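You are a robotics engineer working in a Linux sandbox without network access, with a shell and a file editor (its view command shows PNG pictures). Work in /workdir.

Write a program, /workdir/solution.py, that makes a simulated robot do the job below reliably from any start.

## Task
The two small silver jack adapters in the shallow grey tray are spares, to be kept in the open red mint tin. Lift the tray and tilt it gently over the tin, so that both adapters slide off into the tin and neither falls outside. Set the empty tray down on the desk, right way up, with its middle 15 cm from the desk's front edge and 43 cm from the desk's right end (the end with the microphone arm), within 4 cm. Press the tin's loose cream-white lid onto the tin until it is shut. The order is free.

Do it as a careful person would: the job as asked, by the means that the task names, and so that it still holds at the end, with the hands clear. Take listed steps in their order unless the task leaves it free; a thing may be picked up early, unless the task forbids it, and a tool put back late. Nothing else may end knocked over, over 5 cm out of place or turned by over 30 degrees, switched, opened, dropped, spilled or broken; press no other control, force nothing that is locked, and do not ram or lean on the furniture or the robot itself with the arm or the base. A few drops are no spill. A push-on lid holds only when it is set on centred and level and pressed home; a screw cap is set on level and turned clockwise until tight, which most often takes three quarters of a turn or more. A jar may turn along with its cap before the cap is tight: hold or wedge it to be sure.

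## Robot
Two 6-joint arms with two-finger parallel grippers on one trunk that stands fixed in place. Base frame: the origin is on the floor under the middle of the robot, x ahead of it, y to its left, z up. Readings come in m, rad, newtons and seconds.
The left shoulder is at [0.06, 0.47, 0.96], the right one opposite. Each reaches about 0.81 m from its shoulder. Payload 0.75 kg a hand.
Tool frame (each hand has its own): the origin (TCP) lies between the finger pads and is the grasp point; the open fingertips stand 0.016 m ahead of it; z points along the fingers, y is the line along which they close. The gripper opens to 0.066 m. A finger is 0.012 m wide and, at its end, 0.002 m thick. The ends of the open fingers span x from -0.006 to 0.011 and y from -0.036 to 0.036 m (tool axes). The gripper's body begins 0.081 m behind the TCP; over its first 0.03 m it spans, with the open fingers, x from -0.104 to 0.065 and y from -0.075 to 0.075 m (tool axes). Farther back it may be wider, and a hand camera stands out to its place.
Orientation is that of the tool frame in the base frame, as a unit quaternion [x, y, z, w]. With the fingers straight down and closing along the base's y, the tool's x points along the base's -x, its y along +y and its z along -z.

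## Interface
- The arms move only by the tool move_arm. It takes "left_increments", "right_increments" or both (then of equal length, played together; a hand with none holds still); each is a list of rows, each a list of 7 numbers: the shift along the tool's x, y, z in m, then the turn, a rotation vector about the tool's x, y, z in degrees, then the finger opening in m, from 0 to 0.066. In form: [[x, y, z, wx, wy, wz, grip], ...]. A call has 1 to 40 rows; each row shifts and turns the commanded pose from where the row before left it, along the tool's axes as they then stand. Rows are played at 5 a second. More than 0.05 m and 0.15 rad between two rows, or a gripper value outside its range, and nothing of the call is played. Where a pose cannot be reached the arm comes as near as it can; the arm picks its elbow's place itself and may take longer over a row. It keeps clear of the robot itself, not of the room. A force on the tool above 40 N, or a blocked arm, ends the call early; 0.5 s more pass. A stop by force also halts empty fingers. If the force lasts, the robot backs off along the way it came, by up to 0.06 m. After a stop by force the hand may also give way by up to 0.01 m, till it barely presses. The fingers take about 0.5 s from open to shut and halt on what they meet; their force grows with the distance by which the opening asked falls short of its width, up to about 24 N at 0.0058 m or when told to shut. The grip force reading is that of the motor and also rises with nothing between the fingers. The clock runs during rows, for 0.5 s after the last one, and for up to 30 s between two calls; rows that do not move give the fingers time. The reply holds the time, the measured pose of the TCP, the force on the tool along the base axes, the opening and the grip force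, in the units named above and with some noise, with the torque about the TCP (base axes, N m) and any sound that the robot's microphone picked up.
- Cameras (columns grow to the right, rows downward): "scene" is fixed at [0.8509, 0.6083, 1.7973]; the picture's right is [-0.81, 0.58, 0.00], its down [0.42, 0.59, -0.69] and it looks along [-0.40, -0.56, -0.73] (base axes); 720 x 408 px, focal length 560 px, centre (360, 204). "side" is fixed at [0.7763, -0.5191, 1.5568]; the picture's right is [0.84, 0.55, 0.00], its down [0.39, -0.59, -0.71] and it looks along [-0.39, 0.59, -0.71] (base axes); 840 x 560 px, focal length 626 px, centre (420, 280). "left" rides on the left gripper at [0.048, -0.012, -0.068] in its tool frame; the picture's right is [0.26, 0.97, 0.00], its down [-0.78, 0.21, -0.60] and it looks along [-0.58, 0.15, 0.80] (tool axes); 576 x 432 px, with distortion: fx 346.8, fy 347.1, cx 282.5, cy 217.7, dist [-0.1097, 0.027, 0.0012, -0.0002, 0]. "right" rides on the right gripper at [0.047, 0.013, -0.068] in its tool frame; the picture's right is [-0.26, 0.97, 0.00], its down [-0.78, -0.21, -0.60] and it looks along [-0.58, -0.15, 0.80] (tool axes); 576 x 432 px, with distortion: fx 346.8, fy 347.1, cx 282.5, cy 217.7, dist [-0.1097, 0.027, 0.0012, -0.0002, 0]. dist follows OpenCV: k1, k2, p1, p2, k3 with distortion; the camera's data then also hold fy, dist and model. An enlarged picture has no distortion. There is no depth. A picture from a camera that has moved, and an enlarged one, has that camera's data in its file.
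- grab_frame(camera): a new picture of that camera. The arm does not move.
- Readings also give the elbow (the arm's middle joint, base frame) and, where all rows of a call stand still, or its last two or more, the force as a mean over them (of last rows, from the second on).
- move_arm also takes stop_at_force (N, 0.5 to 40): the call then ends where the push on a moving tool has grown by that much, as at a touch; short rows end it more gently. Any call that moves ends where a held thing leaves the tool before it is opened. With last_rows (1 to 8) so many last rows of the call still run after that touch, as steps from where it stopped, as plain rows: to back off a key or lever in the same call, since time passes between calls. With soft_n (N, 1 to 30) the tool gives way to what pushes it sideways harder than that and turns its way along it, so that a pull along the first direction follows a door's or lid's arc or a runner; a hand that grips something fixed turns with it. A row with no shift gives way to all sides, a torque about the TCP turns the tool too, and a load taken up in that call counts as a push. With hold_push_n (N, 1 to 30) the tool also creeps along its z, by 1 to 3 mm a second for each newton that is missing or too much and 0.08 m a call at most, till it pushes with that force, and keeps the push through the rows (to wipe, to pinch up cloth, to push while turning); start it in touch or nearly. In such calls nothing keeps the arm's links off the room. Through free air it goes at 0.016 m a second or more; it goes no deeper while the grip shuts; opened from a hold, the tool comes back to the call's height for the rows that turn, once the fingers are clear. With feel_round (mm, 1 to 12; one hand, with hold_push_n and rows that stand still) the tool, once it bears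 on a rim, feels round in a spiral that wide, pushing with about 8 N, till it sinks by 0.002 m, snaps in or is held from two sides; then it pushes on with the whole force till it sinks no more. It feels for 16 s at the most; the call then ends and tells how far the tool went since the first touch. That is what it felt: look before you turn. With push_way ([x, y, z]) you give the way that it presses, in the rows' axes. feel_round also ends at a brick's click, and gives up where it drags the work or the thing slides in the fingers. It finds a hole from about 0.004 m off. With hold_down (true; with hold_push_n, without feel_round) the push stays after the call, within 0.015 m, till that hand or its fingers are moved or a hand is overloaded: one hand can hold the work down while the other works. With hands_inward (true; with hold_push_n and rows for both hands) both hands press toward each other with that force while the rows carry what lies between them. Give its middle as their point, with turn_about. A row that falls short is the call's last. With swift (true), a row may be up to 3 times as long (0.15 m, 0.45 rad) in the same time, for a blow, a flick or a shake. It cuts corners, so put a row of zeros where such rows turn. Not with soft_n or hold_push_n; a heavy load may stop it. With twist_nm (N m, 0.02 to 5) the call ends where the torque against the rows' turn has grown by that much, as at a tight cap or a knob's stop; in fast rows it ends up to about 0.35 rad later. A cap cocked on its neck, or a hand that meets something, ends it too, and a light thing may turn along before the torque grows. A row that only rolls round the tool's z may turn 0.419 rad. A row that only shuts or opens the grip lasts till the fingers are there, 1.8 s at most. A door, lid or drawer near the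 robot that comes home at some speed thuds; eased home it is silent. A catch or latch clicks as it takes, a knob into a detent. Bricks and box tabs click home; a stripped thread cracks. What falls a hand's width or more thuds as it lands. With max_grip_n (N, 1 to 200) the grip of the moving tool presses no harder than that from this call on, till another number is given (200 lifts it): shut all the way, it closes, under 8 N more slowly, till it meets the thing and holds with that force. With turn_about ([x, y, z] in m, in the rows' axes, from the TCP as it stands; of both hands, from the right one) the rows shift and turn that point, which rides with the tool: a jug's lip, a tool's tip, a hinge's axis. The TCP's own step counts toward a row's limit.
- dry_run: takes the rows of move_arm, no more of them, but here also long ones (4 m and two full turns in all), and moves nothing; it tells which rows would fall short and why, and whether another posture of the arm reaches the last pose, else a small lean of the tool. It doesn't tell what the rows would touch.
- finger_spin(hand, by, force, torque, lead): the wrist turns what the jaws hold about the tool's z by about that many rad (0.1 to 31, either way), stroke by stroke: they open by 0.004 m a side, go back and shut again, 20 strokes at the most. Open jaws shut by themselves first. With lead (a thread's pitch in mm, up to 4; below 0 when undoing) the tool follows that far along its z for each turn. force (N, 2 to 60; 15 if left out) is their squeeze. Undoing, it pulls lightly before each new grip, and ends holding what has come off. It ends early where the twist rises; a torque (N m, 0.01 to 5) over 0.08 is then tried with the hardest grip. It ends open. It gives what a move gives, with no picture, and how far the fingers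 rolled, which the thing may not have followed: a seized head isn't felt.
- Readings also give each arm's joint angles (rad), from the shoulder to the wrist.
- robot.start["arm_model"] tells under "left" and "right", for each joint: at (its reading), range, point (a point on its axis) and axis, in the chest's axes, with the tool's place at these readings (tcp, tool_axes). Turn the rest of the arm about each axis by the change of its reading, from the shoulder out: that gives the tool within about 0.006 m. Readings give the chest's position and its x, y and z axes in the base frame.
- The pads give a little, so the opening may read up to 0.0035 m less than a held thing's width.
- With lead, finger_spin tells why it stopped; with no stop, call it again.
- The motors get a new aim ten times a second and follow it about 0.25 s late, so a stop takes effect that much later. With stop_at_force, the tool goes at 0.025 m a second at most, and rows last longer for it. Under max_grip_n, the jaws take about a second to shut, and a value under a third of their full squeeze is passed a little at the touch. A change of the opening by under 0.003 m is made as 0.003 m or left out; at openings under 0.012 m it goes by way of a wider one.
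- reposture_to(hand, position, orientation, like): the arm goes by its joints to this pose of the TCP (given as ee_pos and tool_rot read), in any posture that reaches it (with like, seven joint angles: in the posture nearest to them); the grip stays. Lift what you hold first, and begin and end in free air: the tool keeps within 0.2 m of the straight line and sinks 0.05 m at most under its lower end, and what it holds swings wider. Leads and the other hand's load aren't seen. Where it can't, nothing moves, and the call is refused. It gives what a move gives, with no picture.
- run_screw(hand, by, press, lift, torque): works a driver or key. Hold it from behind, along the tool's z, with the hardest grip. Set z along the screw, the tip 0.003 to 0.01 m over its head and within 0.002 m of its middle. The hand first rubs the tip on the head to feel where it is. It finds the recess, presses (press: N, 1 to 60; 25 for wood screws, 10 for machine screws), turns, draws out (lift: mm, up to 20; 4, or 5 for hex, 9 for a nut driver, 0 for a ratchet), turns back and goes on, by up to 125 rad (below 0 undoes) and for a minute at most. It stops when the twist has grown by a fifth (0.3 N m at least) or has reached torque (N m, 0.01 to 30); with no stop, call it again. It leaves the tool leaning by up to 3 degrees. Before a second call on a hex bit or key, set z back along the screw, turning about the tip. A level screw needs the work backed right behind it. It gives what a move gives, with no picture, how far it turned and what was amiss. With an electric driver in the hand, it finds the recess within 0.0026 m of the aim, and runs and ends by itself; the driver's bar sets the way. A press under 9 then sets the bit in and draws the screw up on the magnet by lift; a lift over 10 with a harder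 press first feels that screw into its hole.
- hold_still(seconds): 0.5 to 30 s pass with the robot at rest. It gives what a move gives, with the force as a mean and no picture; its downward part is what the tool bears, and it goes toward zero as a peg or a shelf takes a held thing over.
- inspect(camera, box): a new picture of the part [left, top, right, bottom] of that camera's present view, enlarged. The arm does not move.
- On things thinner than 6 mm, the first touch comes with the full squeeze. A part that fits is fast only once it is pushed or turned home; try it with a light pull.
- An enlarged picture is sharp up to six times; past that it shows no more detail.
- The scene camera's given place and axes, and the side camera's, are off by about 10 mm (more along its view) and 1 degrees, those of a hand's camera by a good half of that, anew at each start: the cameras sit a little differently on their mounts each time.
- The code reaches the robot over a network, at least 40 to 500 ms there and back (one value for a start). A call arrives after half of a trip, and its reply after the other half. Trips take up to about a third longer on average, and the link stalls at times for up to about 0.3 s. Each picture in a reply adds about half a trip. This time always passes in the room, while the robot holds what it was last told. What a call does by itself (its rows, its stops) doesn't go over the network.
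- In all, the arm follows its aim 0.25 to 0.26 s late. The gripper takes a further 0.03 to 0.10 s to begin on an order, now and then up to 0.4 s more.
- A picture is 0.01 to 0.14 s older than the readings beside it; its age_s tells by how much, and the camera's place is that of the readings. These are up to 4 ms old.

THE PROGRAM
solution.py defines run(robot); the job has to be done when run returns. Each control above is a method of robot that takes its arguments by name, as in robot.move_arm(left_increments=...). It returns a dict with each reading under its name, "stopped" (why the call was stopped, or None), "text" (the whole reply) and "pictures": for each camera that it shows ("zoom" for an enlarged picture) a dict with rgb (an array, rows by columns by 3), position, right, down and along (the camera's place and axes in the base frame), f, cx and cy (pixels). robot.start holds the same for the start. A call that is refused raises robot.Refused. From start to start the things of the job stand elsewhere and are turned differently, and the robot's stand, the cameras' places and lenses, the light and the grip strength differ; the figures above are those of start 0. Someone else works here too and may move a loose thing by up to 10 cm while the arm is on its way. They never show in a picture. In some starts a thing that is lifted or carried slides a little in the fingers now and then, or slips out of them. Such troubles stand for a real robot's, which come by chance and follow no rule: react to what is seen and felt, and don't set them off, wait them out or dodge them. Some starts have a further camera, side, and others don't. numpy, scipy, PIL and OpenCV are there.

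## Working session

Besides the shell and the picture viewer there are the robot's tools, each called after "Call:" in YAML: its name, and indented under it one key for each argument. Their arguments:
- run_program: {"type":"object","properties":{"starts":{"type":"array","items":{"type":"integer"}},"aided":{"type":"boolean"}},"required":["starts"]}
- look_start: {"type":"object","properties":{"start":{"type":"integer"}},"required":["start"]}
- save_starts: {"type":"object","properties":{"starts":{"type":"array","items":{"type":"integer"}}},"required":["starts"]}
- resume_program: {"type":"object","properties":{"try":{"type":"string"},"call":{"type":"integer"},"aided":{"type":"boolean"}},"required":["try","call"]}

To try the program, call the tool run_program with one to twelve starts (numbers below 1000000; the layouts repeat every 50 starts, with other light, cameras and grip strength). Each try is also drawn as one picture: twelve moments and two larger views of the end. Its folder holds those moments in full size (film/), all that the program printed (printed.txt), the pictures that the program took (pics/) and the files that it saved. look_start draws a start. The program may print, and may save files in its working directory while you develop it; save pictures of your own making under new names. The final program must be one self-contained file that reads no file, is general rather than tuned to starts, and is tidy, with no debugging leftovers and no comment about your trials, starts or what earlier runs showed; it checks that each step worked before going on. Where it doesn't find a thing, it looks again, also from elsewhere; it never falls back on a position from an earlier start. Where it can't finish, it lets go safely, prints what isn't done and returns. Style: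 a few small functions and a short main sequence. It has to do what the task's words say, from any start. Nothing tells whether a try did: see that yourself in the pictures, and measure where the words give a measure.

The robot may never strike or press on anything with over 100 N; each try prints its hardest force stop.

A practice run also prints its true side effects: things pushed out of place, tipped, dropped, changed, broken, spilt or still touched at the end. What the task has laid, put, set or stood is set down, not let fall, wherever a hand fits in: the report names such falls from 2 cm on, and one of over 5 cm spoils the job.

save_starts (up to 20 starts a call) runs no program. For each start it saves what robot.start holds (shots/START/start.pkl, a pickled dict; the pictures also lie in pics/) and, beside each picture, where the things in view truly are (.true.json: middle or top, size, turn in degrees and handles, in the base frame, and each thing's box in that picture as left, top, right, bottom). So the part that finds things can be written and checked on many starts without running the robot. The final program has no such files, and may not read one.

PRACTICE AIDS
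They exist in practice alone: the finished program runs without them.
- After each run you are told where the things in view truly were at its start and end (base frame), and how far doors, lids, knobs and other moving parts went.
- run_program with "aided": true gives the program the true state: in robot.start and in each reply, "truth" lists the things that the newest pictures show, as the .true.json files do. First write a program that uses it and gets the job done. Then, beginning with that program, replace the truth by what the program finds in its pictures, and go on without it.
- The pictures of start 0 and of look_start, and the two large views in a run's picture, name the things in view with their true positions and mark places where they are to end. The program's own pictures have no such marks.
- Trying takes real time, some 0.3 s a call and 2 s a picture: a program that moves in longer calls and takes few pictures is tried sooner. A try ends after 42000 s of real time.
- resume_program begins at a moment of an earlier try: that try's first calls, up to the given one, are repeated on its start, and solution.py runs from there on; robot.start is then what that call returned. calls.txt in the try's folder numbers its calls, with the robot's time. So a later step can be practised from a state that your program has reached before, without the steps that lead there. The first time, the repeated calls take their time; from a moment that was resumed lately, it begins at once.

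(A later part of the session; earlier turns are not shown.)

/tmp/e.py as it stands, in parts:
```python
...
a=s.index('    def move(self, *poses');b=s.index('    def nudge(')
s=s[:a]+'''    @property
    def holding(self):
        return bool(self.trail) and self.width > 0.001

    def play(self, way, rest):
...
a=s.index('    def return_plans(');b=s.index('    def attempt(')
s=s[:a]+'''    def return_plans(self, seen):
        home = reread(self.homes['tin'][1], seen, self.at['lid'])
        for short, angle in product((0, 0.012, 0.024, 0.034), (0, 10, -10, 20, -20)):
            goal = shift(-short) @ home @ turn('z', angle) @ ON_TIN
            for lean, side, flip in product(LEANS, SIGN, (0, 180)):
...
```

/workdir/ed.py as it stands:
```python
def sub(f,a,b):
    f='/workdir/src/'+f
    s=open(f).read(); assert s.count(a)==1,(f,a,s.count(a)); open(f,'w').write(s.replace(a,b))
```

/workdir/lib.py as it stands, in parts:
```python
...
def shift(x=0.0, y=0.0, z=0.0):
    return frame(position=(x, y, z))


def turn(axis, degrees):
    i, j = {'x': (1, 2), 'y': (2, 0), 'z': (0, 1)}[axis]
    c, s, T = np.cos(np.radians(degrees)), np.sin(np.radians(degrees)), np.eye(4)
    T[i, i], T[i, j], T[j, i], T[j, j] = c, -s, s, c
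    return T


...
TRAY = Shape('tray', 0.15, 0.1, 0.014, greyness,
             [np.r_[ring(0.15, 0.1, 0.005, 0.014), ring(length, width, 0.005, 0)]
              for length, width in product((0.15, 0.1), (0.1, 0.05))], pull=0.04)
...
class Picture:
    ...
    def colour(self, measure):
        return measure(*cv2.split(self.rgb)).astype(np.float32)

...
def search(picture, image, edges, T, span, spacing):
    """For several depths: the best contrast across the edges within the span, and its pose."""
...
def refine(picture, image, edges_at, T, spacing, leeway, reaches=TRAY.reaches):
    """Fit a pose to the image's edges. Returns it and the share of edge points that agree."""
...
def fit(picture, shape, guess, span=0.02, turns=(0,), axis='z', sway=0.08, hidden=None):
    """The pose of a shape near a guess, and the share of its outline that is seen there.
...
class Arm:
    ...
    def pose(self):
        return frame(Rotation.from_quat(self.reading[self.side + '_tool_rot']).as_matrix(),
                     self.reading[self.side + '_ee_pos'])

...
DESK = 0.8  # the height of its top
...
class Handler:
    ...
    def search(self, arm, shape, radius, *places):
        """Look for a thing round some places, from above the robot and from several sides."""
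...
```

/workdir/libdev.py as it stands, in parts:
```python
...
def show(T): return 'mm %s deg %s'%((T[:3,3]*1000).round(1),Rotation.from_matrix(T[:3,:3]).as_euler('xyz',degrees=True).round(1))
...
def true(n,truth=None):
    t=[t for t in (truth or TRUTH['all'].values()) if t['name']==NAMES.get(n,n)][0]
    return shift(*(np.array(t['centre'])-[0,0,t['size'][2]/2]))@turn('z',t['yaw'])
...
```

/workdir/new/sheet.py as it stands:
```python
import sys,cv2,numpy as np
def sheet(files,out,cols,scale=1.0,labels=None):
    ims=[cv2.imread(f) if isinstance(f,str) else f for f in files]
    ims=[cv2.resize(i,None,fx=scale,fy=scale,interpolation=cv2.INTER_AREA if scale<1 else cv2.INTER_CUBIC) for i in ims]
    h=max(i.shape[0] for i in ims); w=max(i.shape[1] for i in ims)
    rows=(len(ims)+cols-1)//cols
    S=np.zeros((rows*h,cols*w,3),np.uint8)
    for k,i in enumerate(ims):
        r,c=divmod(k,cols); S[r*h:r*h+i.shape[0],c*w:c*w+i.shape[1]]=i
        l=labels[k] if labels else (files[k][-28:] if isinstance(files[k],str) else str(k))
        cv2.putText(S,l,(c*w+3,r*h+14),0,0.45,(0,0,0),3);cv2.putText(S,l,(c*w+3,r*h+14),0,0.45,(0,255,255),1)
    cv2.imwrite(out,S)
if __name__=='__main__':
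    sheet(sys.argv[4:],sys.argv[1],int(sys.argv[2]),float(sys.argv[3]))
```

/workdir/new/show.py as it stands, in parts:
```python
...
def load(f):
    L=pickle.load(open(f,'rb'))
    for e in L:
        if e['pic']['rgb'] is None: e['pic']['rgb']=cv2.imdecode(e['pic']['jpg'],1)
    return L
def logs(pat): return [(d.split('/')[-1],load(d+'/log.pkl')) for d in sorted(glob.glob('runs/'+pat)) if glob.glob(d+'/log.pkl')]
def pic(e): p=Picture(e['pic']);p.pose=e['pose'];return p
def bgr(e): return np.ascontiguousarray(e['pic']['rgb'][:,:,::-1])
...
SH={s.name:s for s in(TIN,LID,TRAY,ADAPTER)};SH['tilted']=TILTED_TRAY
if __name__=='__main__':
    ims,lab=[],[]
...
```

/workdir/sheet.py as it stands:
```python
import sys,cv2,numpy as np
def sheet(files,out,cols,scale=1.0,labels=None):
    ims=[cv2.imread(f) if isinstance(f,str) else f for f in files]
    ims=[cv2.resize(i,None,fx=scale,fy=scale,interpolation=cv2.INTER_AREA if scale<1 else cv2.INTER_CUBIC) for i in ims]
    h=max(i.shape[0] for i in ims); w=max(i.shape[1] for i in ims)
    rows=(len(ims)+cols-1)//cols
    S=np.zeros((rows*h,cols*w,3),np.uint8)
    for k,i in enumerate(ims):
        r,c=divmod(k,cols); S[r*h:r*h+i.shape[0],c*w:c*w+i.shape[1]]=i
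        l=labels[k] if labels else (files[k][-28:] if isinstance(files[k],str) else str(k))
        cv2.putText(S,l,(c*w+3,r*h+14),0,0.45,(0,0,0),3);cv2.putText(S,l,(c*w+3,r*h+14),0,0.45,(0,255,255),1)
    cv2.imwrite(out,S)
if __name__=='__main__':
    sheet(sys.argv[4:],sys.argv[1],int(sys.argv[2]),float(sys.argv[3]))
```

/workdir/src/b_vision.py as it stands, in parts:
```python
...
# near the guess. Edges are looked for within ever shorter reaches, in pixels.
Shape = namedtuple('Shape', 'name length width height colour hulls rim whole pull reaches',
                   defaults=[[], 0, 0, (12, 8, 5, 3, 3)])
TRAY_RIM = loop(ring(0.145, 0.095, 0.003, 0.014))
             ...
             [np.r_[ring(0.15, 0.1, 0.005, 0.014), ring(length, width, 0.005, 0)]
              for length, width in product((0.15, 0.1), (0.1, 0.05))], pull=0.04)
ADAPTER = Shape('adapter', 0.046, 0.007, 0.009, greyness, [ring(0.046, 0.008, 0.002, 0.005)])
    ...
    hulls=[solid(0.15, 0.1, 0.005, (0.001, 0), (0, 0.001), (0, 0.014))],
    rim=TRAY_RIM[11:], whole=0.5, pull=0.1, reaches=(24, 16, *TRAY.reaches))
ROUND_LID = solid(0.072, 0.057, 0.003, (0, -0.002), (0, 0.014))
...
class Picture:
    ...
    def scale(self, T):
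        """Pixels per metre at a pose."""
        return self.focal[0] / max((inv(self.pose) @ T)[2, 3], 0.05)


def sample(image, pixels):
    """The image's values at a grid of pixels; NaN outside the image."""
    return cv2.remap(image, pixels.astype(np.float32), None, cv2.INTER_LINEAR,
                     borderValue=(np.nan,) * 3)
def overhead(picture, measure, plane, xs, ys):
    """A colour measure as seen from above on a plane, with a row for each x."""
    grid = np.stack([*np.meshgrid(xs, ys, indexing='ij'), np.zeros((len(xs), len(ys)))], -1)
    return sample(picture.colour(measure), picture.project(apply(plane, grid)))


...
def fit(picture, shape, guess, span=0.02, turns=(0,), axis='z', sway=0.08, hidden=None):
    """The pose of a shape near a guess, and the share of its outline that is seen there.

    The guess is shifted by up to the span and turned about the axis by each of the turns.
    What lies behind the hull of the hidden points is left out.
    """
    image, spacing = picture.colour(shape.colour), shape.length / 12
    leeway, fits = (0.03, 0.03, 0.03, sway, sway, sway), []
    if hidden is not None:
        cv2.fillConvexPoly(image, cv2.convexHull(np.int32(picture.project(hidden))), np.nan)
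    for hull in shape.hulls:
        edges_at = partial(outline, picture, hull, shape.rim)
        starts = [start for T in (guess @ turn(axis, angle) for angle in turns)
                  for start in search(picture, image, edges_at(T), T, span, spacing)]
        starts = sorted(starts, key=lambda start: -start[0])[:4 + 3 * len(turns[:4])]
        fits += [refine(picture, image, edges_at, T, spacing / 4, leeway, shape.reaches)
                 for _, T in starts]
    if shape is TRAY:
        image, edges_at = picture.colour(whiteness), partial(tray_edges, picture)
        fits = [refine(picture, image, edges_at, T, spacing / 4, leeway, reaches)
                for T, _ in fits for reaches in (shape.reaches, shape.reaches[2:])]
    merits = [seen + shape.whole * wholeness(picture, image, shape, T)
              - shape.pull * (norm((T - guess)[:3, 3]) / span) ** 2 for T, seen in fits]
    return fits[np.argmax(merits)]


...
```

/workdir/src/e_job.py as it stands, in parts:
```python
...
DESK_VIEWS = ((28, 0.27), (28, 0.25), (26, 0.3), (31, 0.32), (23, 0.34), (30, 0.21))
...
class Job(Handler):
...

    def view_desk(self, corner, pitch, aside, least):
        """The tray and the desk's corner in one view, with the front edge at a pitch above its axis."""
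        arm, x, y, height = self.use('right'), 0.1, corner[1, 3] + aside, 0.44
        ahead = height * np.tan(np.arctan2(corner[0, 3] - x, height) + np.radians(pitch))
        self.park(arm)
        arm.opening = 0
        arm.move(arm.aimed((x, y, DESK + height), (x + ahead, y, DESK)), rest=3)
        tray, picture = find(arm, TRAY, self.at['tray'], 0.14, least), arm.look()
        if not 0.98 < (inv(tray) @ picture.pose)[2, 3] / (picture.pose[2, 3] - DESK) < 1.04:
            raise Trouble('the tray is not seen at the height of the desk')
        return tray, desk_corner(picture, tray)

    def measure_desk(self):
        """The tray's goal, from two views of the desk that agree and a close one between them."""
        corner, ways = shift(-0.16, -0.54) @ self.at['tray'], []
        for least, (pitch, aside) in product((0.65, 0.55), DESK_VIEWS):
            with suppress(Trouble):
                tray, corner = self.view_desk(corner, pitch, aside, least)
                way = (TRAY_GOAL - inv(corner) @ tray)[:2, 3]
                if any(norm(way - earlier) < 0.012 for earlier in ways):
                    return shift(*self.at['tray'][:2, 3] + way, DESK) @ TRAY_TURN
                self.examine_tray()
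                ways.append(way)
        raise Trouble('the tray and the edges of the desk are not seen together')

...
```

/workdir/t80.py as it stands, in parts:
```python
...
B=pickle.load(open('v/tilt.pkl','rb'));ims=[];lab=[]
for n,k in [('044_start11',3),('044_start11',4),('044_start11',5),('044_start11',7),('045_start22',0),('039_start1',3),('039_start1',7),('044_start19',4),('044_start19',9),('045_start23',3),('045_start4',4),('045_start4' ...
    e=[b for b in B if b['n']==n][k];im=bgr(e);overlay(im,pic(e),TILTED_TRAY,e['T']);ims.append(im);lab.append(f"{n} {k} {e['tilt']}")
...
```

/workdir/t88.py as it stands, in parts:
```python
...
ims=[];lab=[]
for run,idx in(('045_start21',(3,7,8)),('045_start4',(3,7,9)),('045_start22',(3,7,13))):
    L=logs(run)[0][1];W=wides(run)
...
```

View /workdir/v/a.png

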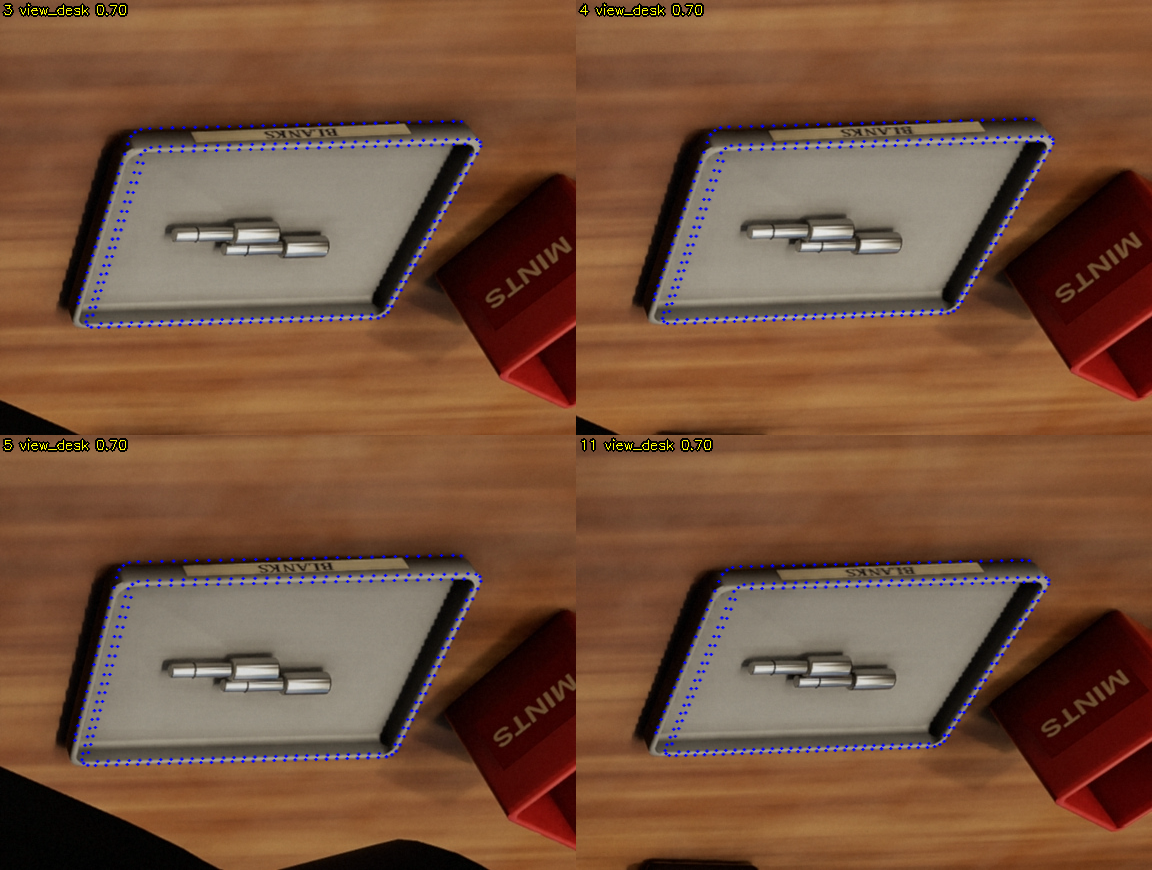

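```bash
cd /workdir; cat > t104.py <<'E'
from show import *
import os
# all tray fits from a distance or close by, with candidates
def cands(picture,guess,span,turns,sway):
    shape=TRAY
    image, spacing = picture.colour(shape.colour), shape.length / 12
    leeway, fits = (0.03, 0.03, 0.03, sway, sway, sway), []
    for hull in shape.hulls:
        edges_at = partial(outline, picture, hull, shape.rim)
        starts = [start for T in (guess @ turn('z', angle) for angle in turns)
                  for start in search(picture, image, edges_at(T), T, span, spacing)]
        starts = sorted(starts, key=lambda start: -start[0])[:4 + 3 * len(turns[:4])]
        fits += [refine(picture, image, edges_at, T, spacing / 4, leeway, shape.reaches) for _, T in starts]
    image, edges_at = picture.colour(whiteness), partial(tray_edges, picture)
    return [refine(picture, image, edges_at, T, spacing / 4, leeway, reaches)
            for T, _ in fits for reaches in (shape.reaches, shape.reaches[2:])]
if __name__=='__main__':
  for run,i in (('048_start62',3),('048_start32',3),('048_start65',7),('045_start21',7),('045_start23',7)):
    e=logs(run)[0][1][i];p=pic(e);done=set()
    print(run)
    for T,q in sorted(cands(p,e['guess'],e['span'],e['turns'],e['sway']),key=lambda f:-f[1]):
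        dh=((inv(T)@p.pose)[2,3]-(inv(e['guess'])@p.pose)[2,3])*1000
        k=round(dh/3)
        if k not in done and q>0.5: done.add(k);print('  %.2f dh %.0f'%(q,dh),show(T),'pull %.2f'%(0.04*(norm((T-e['guess'])[:3,3])/e['span'])**2))
E
python3 t104.py
```

```text
048_start62
  0.73 dh 8 mm [484.6 -73.1 815.2] deg [-4.3  1.  90.7] pull 0.05
  0.70 dh 22 mm [494.7 -63.1 804.6] deg [-6.2  2.6 89.2] pull 0.01
  0.58 dh 7 mm [488.3 -71.2 812.4] deg [-3.2  0.4 91.5] pull 0.03
  0.58 dh 24 mm [497.2 -61.8 802.6] deg [-5.7  2.1 89.6] pull 0.00
  0.55 dh 29 mm [504.9 -52.  785.9] deg [-0.7 -2.3 93.5] pull 0.02
  0.55 dh 14 mm [496.3 -60.1 794.9] deg [ 0.6 -3.4 94.4] pull 0.00
  0.55 dh 12 mm [495.3 -61.1 796.1] deg [ 0.7 -3.5 94.5] pull 0.00
  0.54 dh 66 mm [529.3 -42.1 760.7] deg [-4.6  1.2 90.5] pull 0.16
  0.54 dh 1 mm [501.3 -65.  802.7] deg [ 0.8 -2.4 94.4] pull 0.00
  0.54 dh 2 mm [501.9 -64.4 802. ] deg [ 0.6 -2.3 94.4] pull 0.00
  0.53 dh 47 mm [517.9 -52.6 772.6] deg [-2.6 -0.2 91.7] pull 0.07
048_start32
  0.73 dh 5 mm [491.8 -91.3 811.5] deg [-1.4 -1.4 93. ] pull 0.03
  0.70 dh 22 mm [502.2 -81.  800.7] deg [-3.1 -0.2 91.8] pull 0.00
  0.68 dh 53 mm [518.  -79.6 784.8] deg [-5.7  0.4 91.1] pull 0.02
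  0.59 dh 2 mm [495.7 -89.3 808.7] deg [-0.2 -2.1 93.8] pull 0.02
  0.57 dh 11 mm [520.3 -71.9 787.3] deg [ 2.3 -4.  95.6] pull 0.02
  0.57 dh 10 mm [519.9 -72.3 787.8] deg [ 2.4 -4.  95.7] pull 0.02
  0.54 dh 35 mm [523.6 -70.7 770.5] deg [ 0.8 -2.6 94.1] pull 0.08
  0.54 dh 34 mm [523.5 -70.8 770.7] deg [ 0.8 -2.5 94. ] pull 0.08
  0.53 dh 38 mm [534.8 -71.  772.4] deg [-0.  -2.2 93.8] pull 0.10
  0.52 dh 58 mm [535.7 -59.5 758. ] deg [-1.  -1.6 93.3] pull 0.19
  0.52 dh 60 mm [545.6 -60.6 761. ] deg [-2.  -1.  92.7] pull 0.21
048_start65
  0.74 dh 5 mm [455.4 -62.1 808.8] deg [-0.6 -1.8 90.3] pull 0.02
  0.74 dh 4 mm [455.4 -62.1 808.8] deg [-0.6 -1.8 90.3] pull 0.02
  0.72 dh 19 mm [465.9 -50.  797.1] deg [-2.5 -0.2 88.8] pull 0.00
  0.72 dh 20 mm [466.2 -49.8 796.8] deg [-2.5 -0.2 88.8] pull 0.00
  0.69 dh 41 mm [476.6 -51.4 784.6] deg [-4.8  0.6 88.2] pull 0.02
  0.59 dh 25 mm [484.1 -38.9 781.2] deg [ 2.  -4.  92.2] pull 0.05
  0.58 dh 65 mm [498.3 -24.7 751.5] deg [-1.2 -1.4 89.9] pull 0.26
  0.55 dh 46 mm [486.7 -37.6 764.8] deg [ 0.7 -2.9 91.1] pull 0.11
  0.52 dh 63 mm [505.1 -28.3 756.8] deg [-2.6 -0.3 89. ] pull 0.24
045_start21
  0.64 dh 7 mm [ 499.1 -145.3  817.1] deg [-3.7  0.1 86.9] pull 0.06
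  0.63 dh 20 mm [ 509.8 -135.5  806.8] deg [-5.6  1.8 85.2] pull 0.01
  0.55 dh 31 mm [ 522.2 -123.4  786.9] deg [-0.4 -3.1 89.5] pull 0.01
  0.53 dh 67 mm [ 547.2 -114.3  761.5] deg [-4.2  0.4 86.5] pull 0.16
  0.53 dh 48 mm [ 534.5 -125.2  774. ] deg [-2.3 -1.  87.7] pull 0.06
  0.53 dh 51 mm [ 535.6 -124.5  772.9] deg [-2.4 -1.2 87.7] pull 0.07
  0.52 dh 26 mm [ 530.9 -125.6  790.4] deg [-0.8 -2.2 89. ] pull 0.02
045_start23
  0.75 dh 5 mm [ 429.5 -138.9  769.9] deg [ 3.2  1.3 90.8] pull 0.07
  0.71 dh 19 mm [ 438.5 -128.2  757.7] deg [ 1.2  3.1 89.3] pull 0.16
  0.61 dh 4 mm [ 433.2 -136.8  766.3] deg [ 4.3  0.5 91.5] pull 0.09
  0.58 dh 21 mm [ 441.3 -126.5  754.8] deg [ 1.8  2.5 89.8] pull 0.19
  0.57 dh -6 mm [ 415.5 -147.9  784.9] deg [ 0.1  4.1 88.5] pull 0.02
  0.57 dh -4 mm [ 416.7 -147.1  783.6] deg [ 0.3  3.9 88.7] pull 0.02
  0.52 dh -30 mm [ 400.4 -165.9  805.5] deg [ 3.7  1.1 91.1] pull 0.05
  0.50 dh -1 mm [ 422.1 -138.6  775.7] deg [-2.1  6.6 86.4] pull 0.04
```

```bash
cd /workdir; cat > e1.py <<'E'
from ed import sub
sub('b_vision.py',"""Shape = namedtuple('Shape', 'name length width height colour hulls rim whole pull reaches',
                   defaults=[[], 0, 0, (12, 8, 5, 3, 3)])""","""Shape = namedtuple('Shape', 'name length width height colour hulls rim whole pull flat reaches',
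                   defaults=[[], 0, 0, 0, (12, 8, 5, 3, 3)])""")
sub('b_vision.py',"""(0.1, 0.05))], pull=0.04)""","""(0.1, 0.05))], pull=0.04, flat=1)""")
sub('b_vision.py',"whole=0.5, pull=0.1, reaches","whole=0.5, pull=0.1, flat=0, reaches")
sub('b_vision.py','''        return self.focal[0] / max((inv(self.pose) @ T)[2, 3], 0.05)
''','''        return self.focal[0] / max((inv(self.pose) @ T)[2, 3], 0.05)

    def height(self, T):
        """How high the camera is above the plane of a pose."""
        return (inv(T) @ self.pose)[2, 3]
''')
sub('b_vision.py','''              - shape.pull * (norm((T - guess)[:3, 3]) / span) ** 2 for T, seen in fits]''','''              - shape.pull * (norm((T - guess)[:3, 3]) / span) ** 2
              - shape.flat * ((picture.height(T) - picture.height(guess)) / 0.06) ** 2
              for T, seen in fits]''')
sub('e_job.py','''    def view_desk(self, corner, pitch, aside, least):''','''    def view_desk(self, corner, pitch, aside, least, slack):''')
sub('e_job.py','''        if not 0.98 < (inv(tray) @ picture.pose)[2, 3] / (picture.pose[2, 3] - DESK) < 1.04:''','''        if abs(picture.height(tray) - picture.height(shift(z=DESK - 0.005))) > slack:''')
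sub('e_job.py','''        for least, (pitch, aside) in product((0.65, 0.55), DESK_VIEWS):
            with suppress(Trouble):
                tray, corner = self.view_desk(corner, pitch, aside, least)''','''        for limits, view in product(((0.65, 0.013), (0.55, 0.022)), DESK_VIEWS):
            with suppress(Trouble):
                tray, corner = self.view_desk(corner, *view, *limits)''')
E
python3 e1.py; ./mk.sh log; python3 - <<'E'
from show import *
L=logs('048_start57')[0][1]
ims=[]
for i in (48,50,52):
    e=L[i];p=pic(e);ims.append(bgr(e))
for i in (48,50,52):
    e=L[i];p=pic(e)
    xs, ys = np.arange(-0.03, 0.03, 0.0005), np.arange(-0.022, 0.022, 0.0005)
    image = overhead(p, lambda r, g, b: -np.log(b + 40), e['T'] @ shift(z=0.008), xs, ys)
    t=cv2.morphologyEx(np.nan_to_num(image), cv2.MORPH_TOPHAT, np.ones((5, 1)))
    ims.append(cv2.resize(cv2.cvtColor(np.uint8(np.clip(t.T*600,0,255)),cv2.COLOR_GRAY2BGR),(576,432),interpolation=cv2.INTER_NEAREST))
sheet(ims,'v/a.png',3,0.8,['']*6)
E
```

```text
(no output)
```

View /workdir/v/a.png

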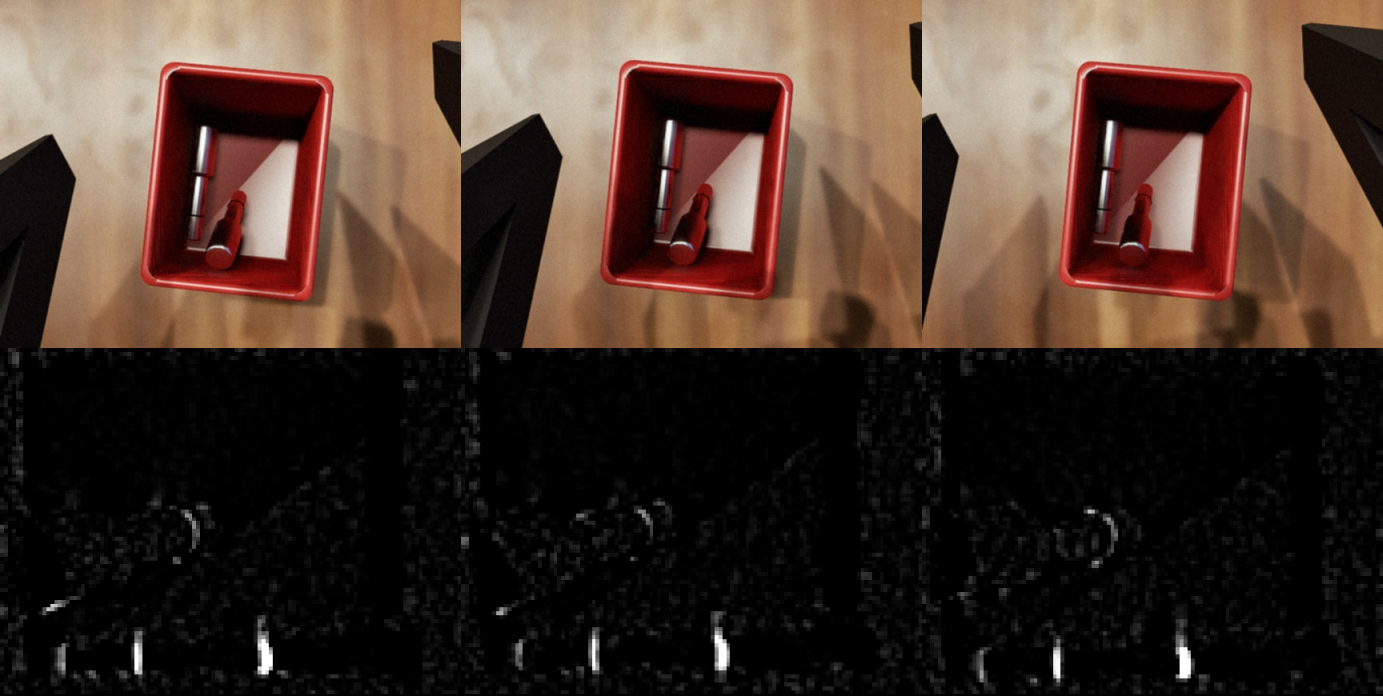

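```bash
cd /workdir; cat > t105.py <<'E'
from show import *
import os
from multiprocessing import Pool
def job(d):
    L=load(d+'/log.pkl');out=[];n=0
    for i,e in enumerate(L):
        if e.get('shape')=='tray' and 'guess' in e and n<14:
            n+=1
            p=pic(e);T,q=fit(p,TRAY,e['guess'],e['span'],e['turns'],'z',e['sway'],e['hidden'])
            if norm((T-e['T'])[:3,3])>0.003 and max(q,e['seen'])>(0.15 if e['tag']=='take' else 0.5):
                t=true('tray',e['truth'].values())
                out.append('%s %d %s %.2f->%.2f dh %.0f->%.0f E %s -> %s'%(d[5:],i,e['tag'],e['seen'],q,1000*(p.height(e['T'])-p.height(e['guess'])),1000*(p.height(T)-p.height(e['guess'])),((e['T']-t)[:3,3]*1000).round(),((T-t)[:3,3]*1000).round()))
    return out,n
with Pool(2) as P:
    R=P.map(job,sorted(glob.glob('runs/04[78]_start*')+glob.glob('runs/046_start2[23]')))
print('\n'.join(l for o,n in R for l in o));print(sum(n for o,n in R))
E
OMP_NUM_THREADS=1 timeout 570 python3 t105.py
```

```text
046_start22 3 view_desk 0.53->0.53 dh 11->5 E [21. 23.  2.] -> [27. 31. -5.]
047_start18 27 take 0.37->0.35 dh 14->10 E [  5.   0. -17.] -> [  5.   1. -14.]
047_start20 15 take 0.48->0.43 dh -15->1 E [  9. -14.   2.] -> [ 16. -17. -15.]
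048_start32 3 view_desk 0.70->0.73 dh 22->5 E [ 2. 49.  1.] -> [-8. 39. 12.]
048_start32 4 view_desk 0.70->0.72 dh 22->5 E [ 4. 49.  1.] -> [-7. 38. 13.]
048_start32 26 examine 0.70->0.70 dh 7->4 E [10. 15.  4.] -> [ 6. 12.  6.]
048_start50 12 examine 0.77->0.72 dh 33->2 E [ 17.   3. -17.] -> [ 1.  3. -1.]
048_start50 14 examine 0.79->0.76 dh 32->3 E [ 15.   3. -16.] -> [ 2.  4. -1.]
048_start50 16 examine 0.69->0.66 dh 30->3 E [ 14.  -1. -16.] -> [ 2.  2. -2.]
048_start50 28 take 0.39->0.37 dh 10->-2 E [  0.   6. -12.] -> [4. 5. 1.]
048_start55 5 examine 0.80->0.74 dh 35->3 E [ 18.  -0. -22.] -> [ 1. -1. -6.]
048_start55 12 examine 0.79->0.72 dh 31->2 E [ 13.  -1. -19.] -> [ 1. -1. -5.]
048_start55 14 examine 0.79->0.72 dh 31->2 E [ 14.  -1. -20.] -> [ 1. -1. -6.]
048_start59 53 examine 0.63->0.63 dh 8->4 E [ 8.  8. -4.] -> [ 4.  6. -2.]
048_start62 3 view_desk 0.70->0.73 dh 22->8 E [45. 17.  5.] -> [35.  7. 15.]
048_start62 4 view_desk 0.70->0.72 dh 22->8 E [45. 15.  3.] -> [35.  4. 14.]
048_start62 5 view_desk 0.70->0.73 dh 24->9 E [43. 18.  6.] -> [34.  9. 16.]
048_start62 6 view_desk 0.70->0.73 dh 22->7 E [42. 19. 10.] -> [34. 12. 19.]
048_start62 7 view_desk 0.57->0.58 dh 23->9 E [41. 17.  9.] -> [33. 12. 17.]
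048_start62 11 view_desk 0.70->0.72 dh 19->7 E [45. 10. -3.] -> [34. -3.  9.]
048_start62 12 view_desk 0.69->0.72 dh 22->8 E [45. 16.  5.] -> [35.  6. 15.]
048_start62 13 view_desk 0.70->0.71 dh 21->8 E [45. 15.  3.] -> [35.  4. 14.]
048_start62 14 view_desk 0.70->0.72 dh 23->8 E [43. 18.  7.] -> [34.  9. 16.]
048_start62 15 view_desk 0.70->0.72 dh 22->7 E [42. 20. 10.] -> [34. 12. 19.]
048_start63 5 examine 0.74->0.71 dh 32->2 E [ 17.   4. -19.] -> [ 2.  2. -4.]
048_start63 12 examine 0.76->0.72 dh 30->2 E [ 14.   3. -18.] -> [ 2.  2. -4.]
048_start63 23 take 0.35->0.33 dh 11->8 E [  4.  -2. -16.] -> [  3.  -2. -13.]
048_start65 7 view_desk 0.72->0.74 dh 19->4 E [16. 30. -3.] -> [ 5. 18.  9.]
277
```

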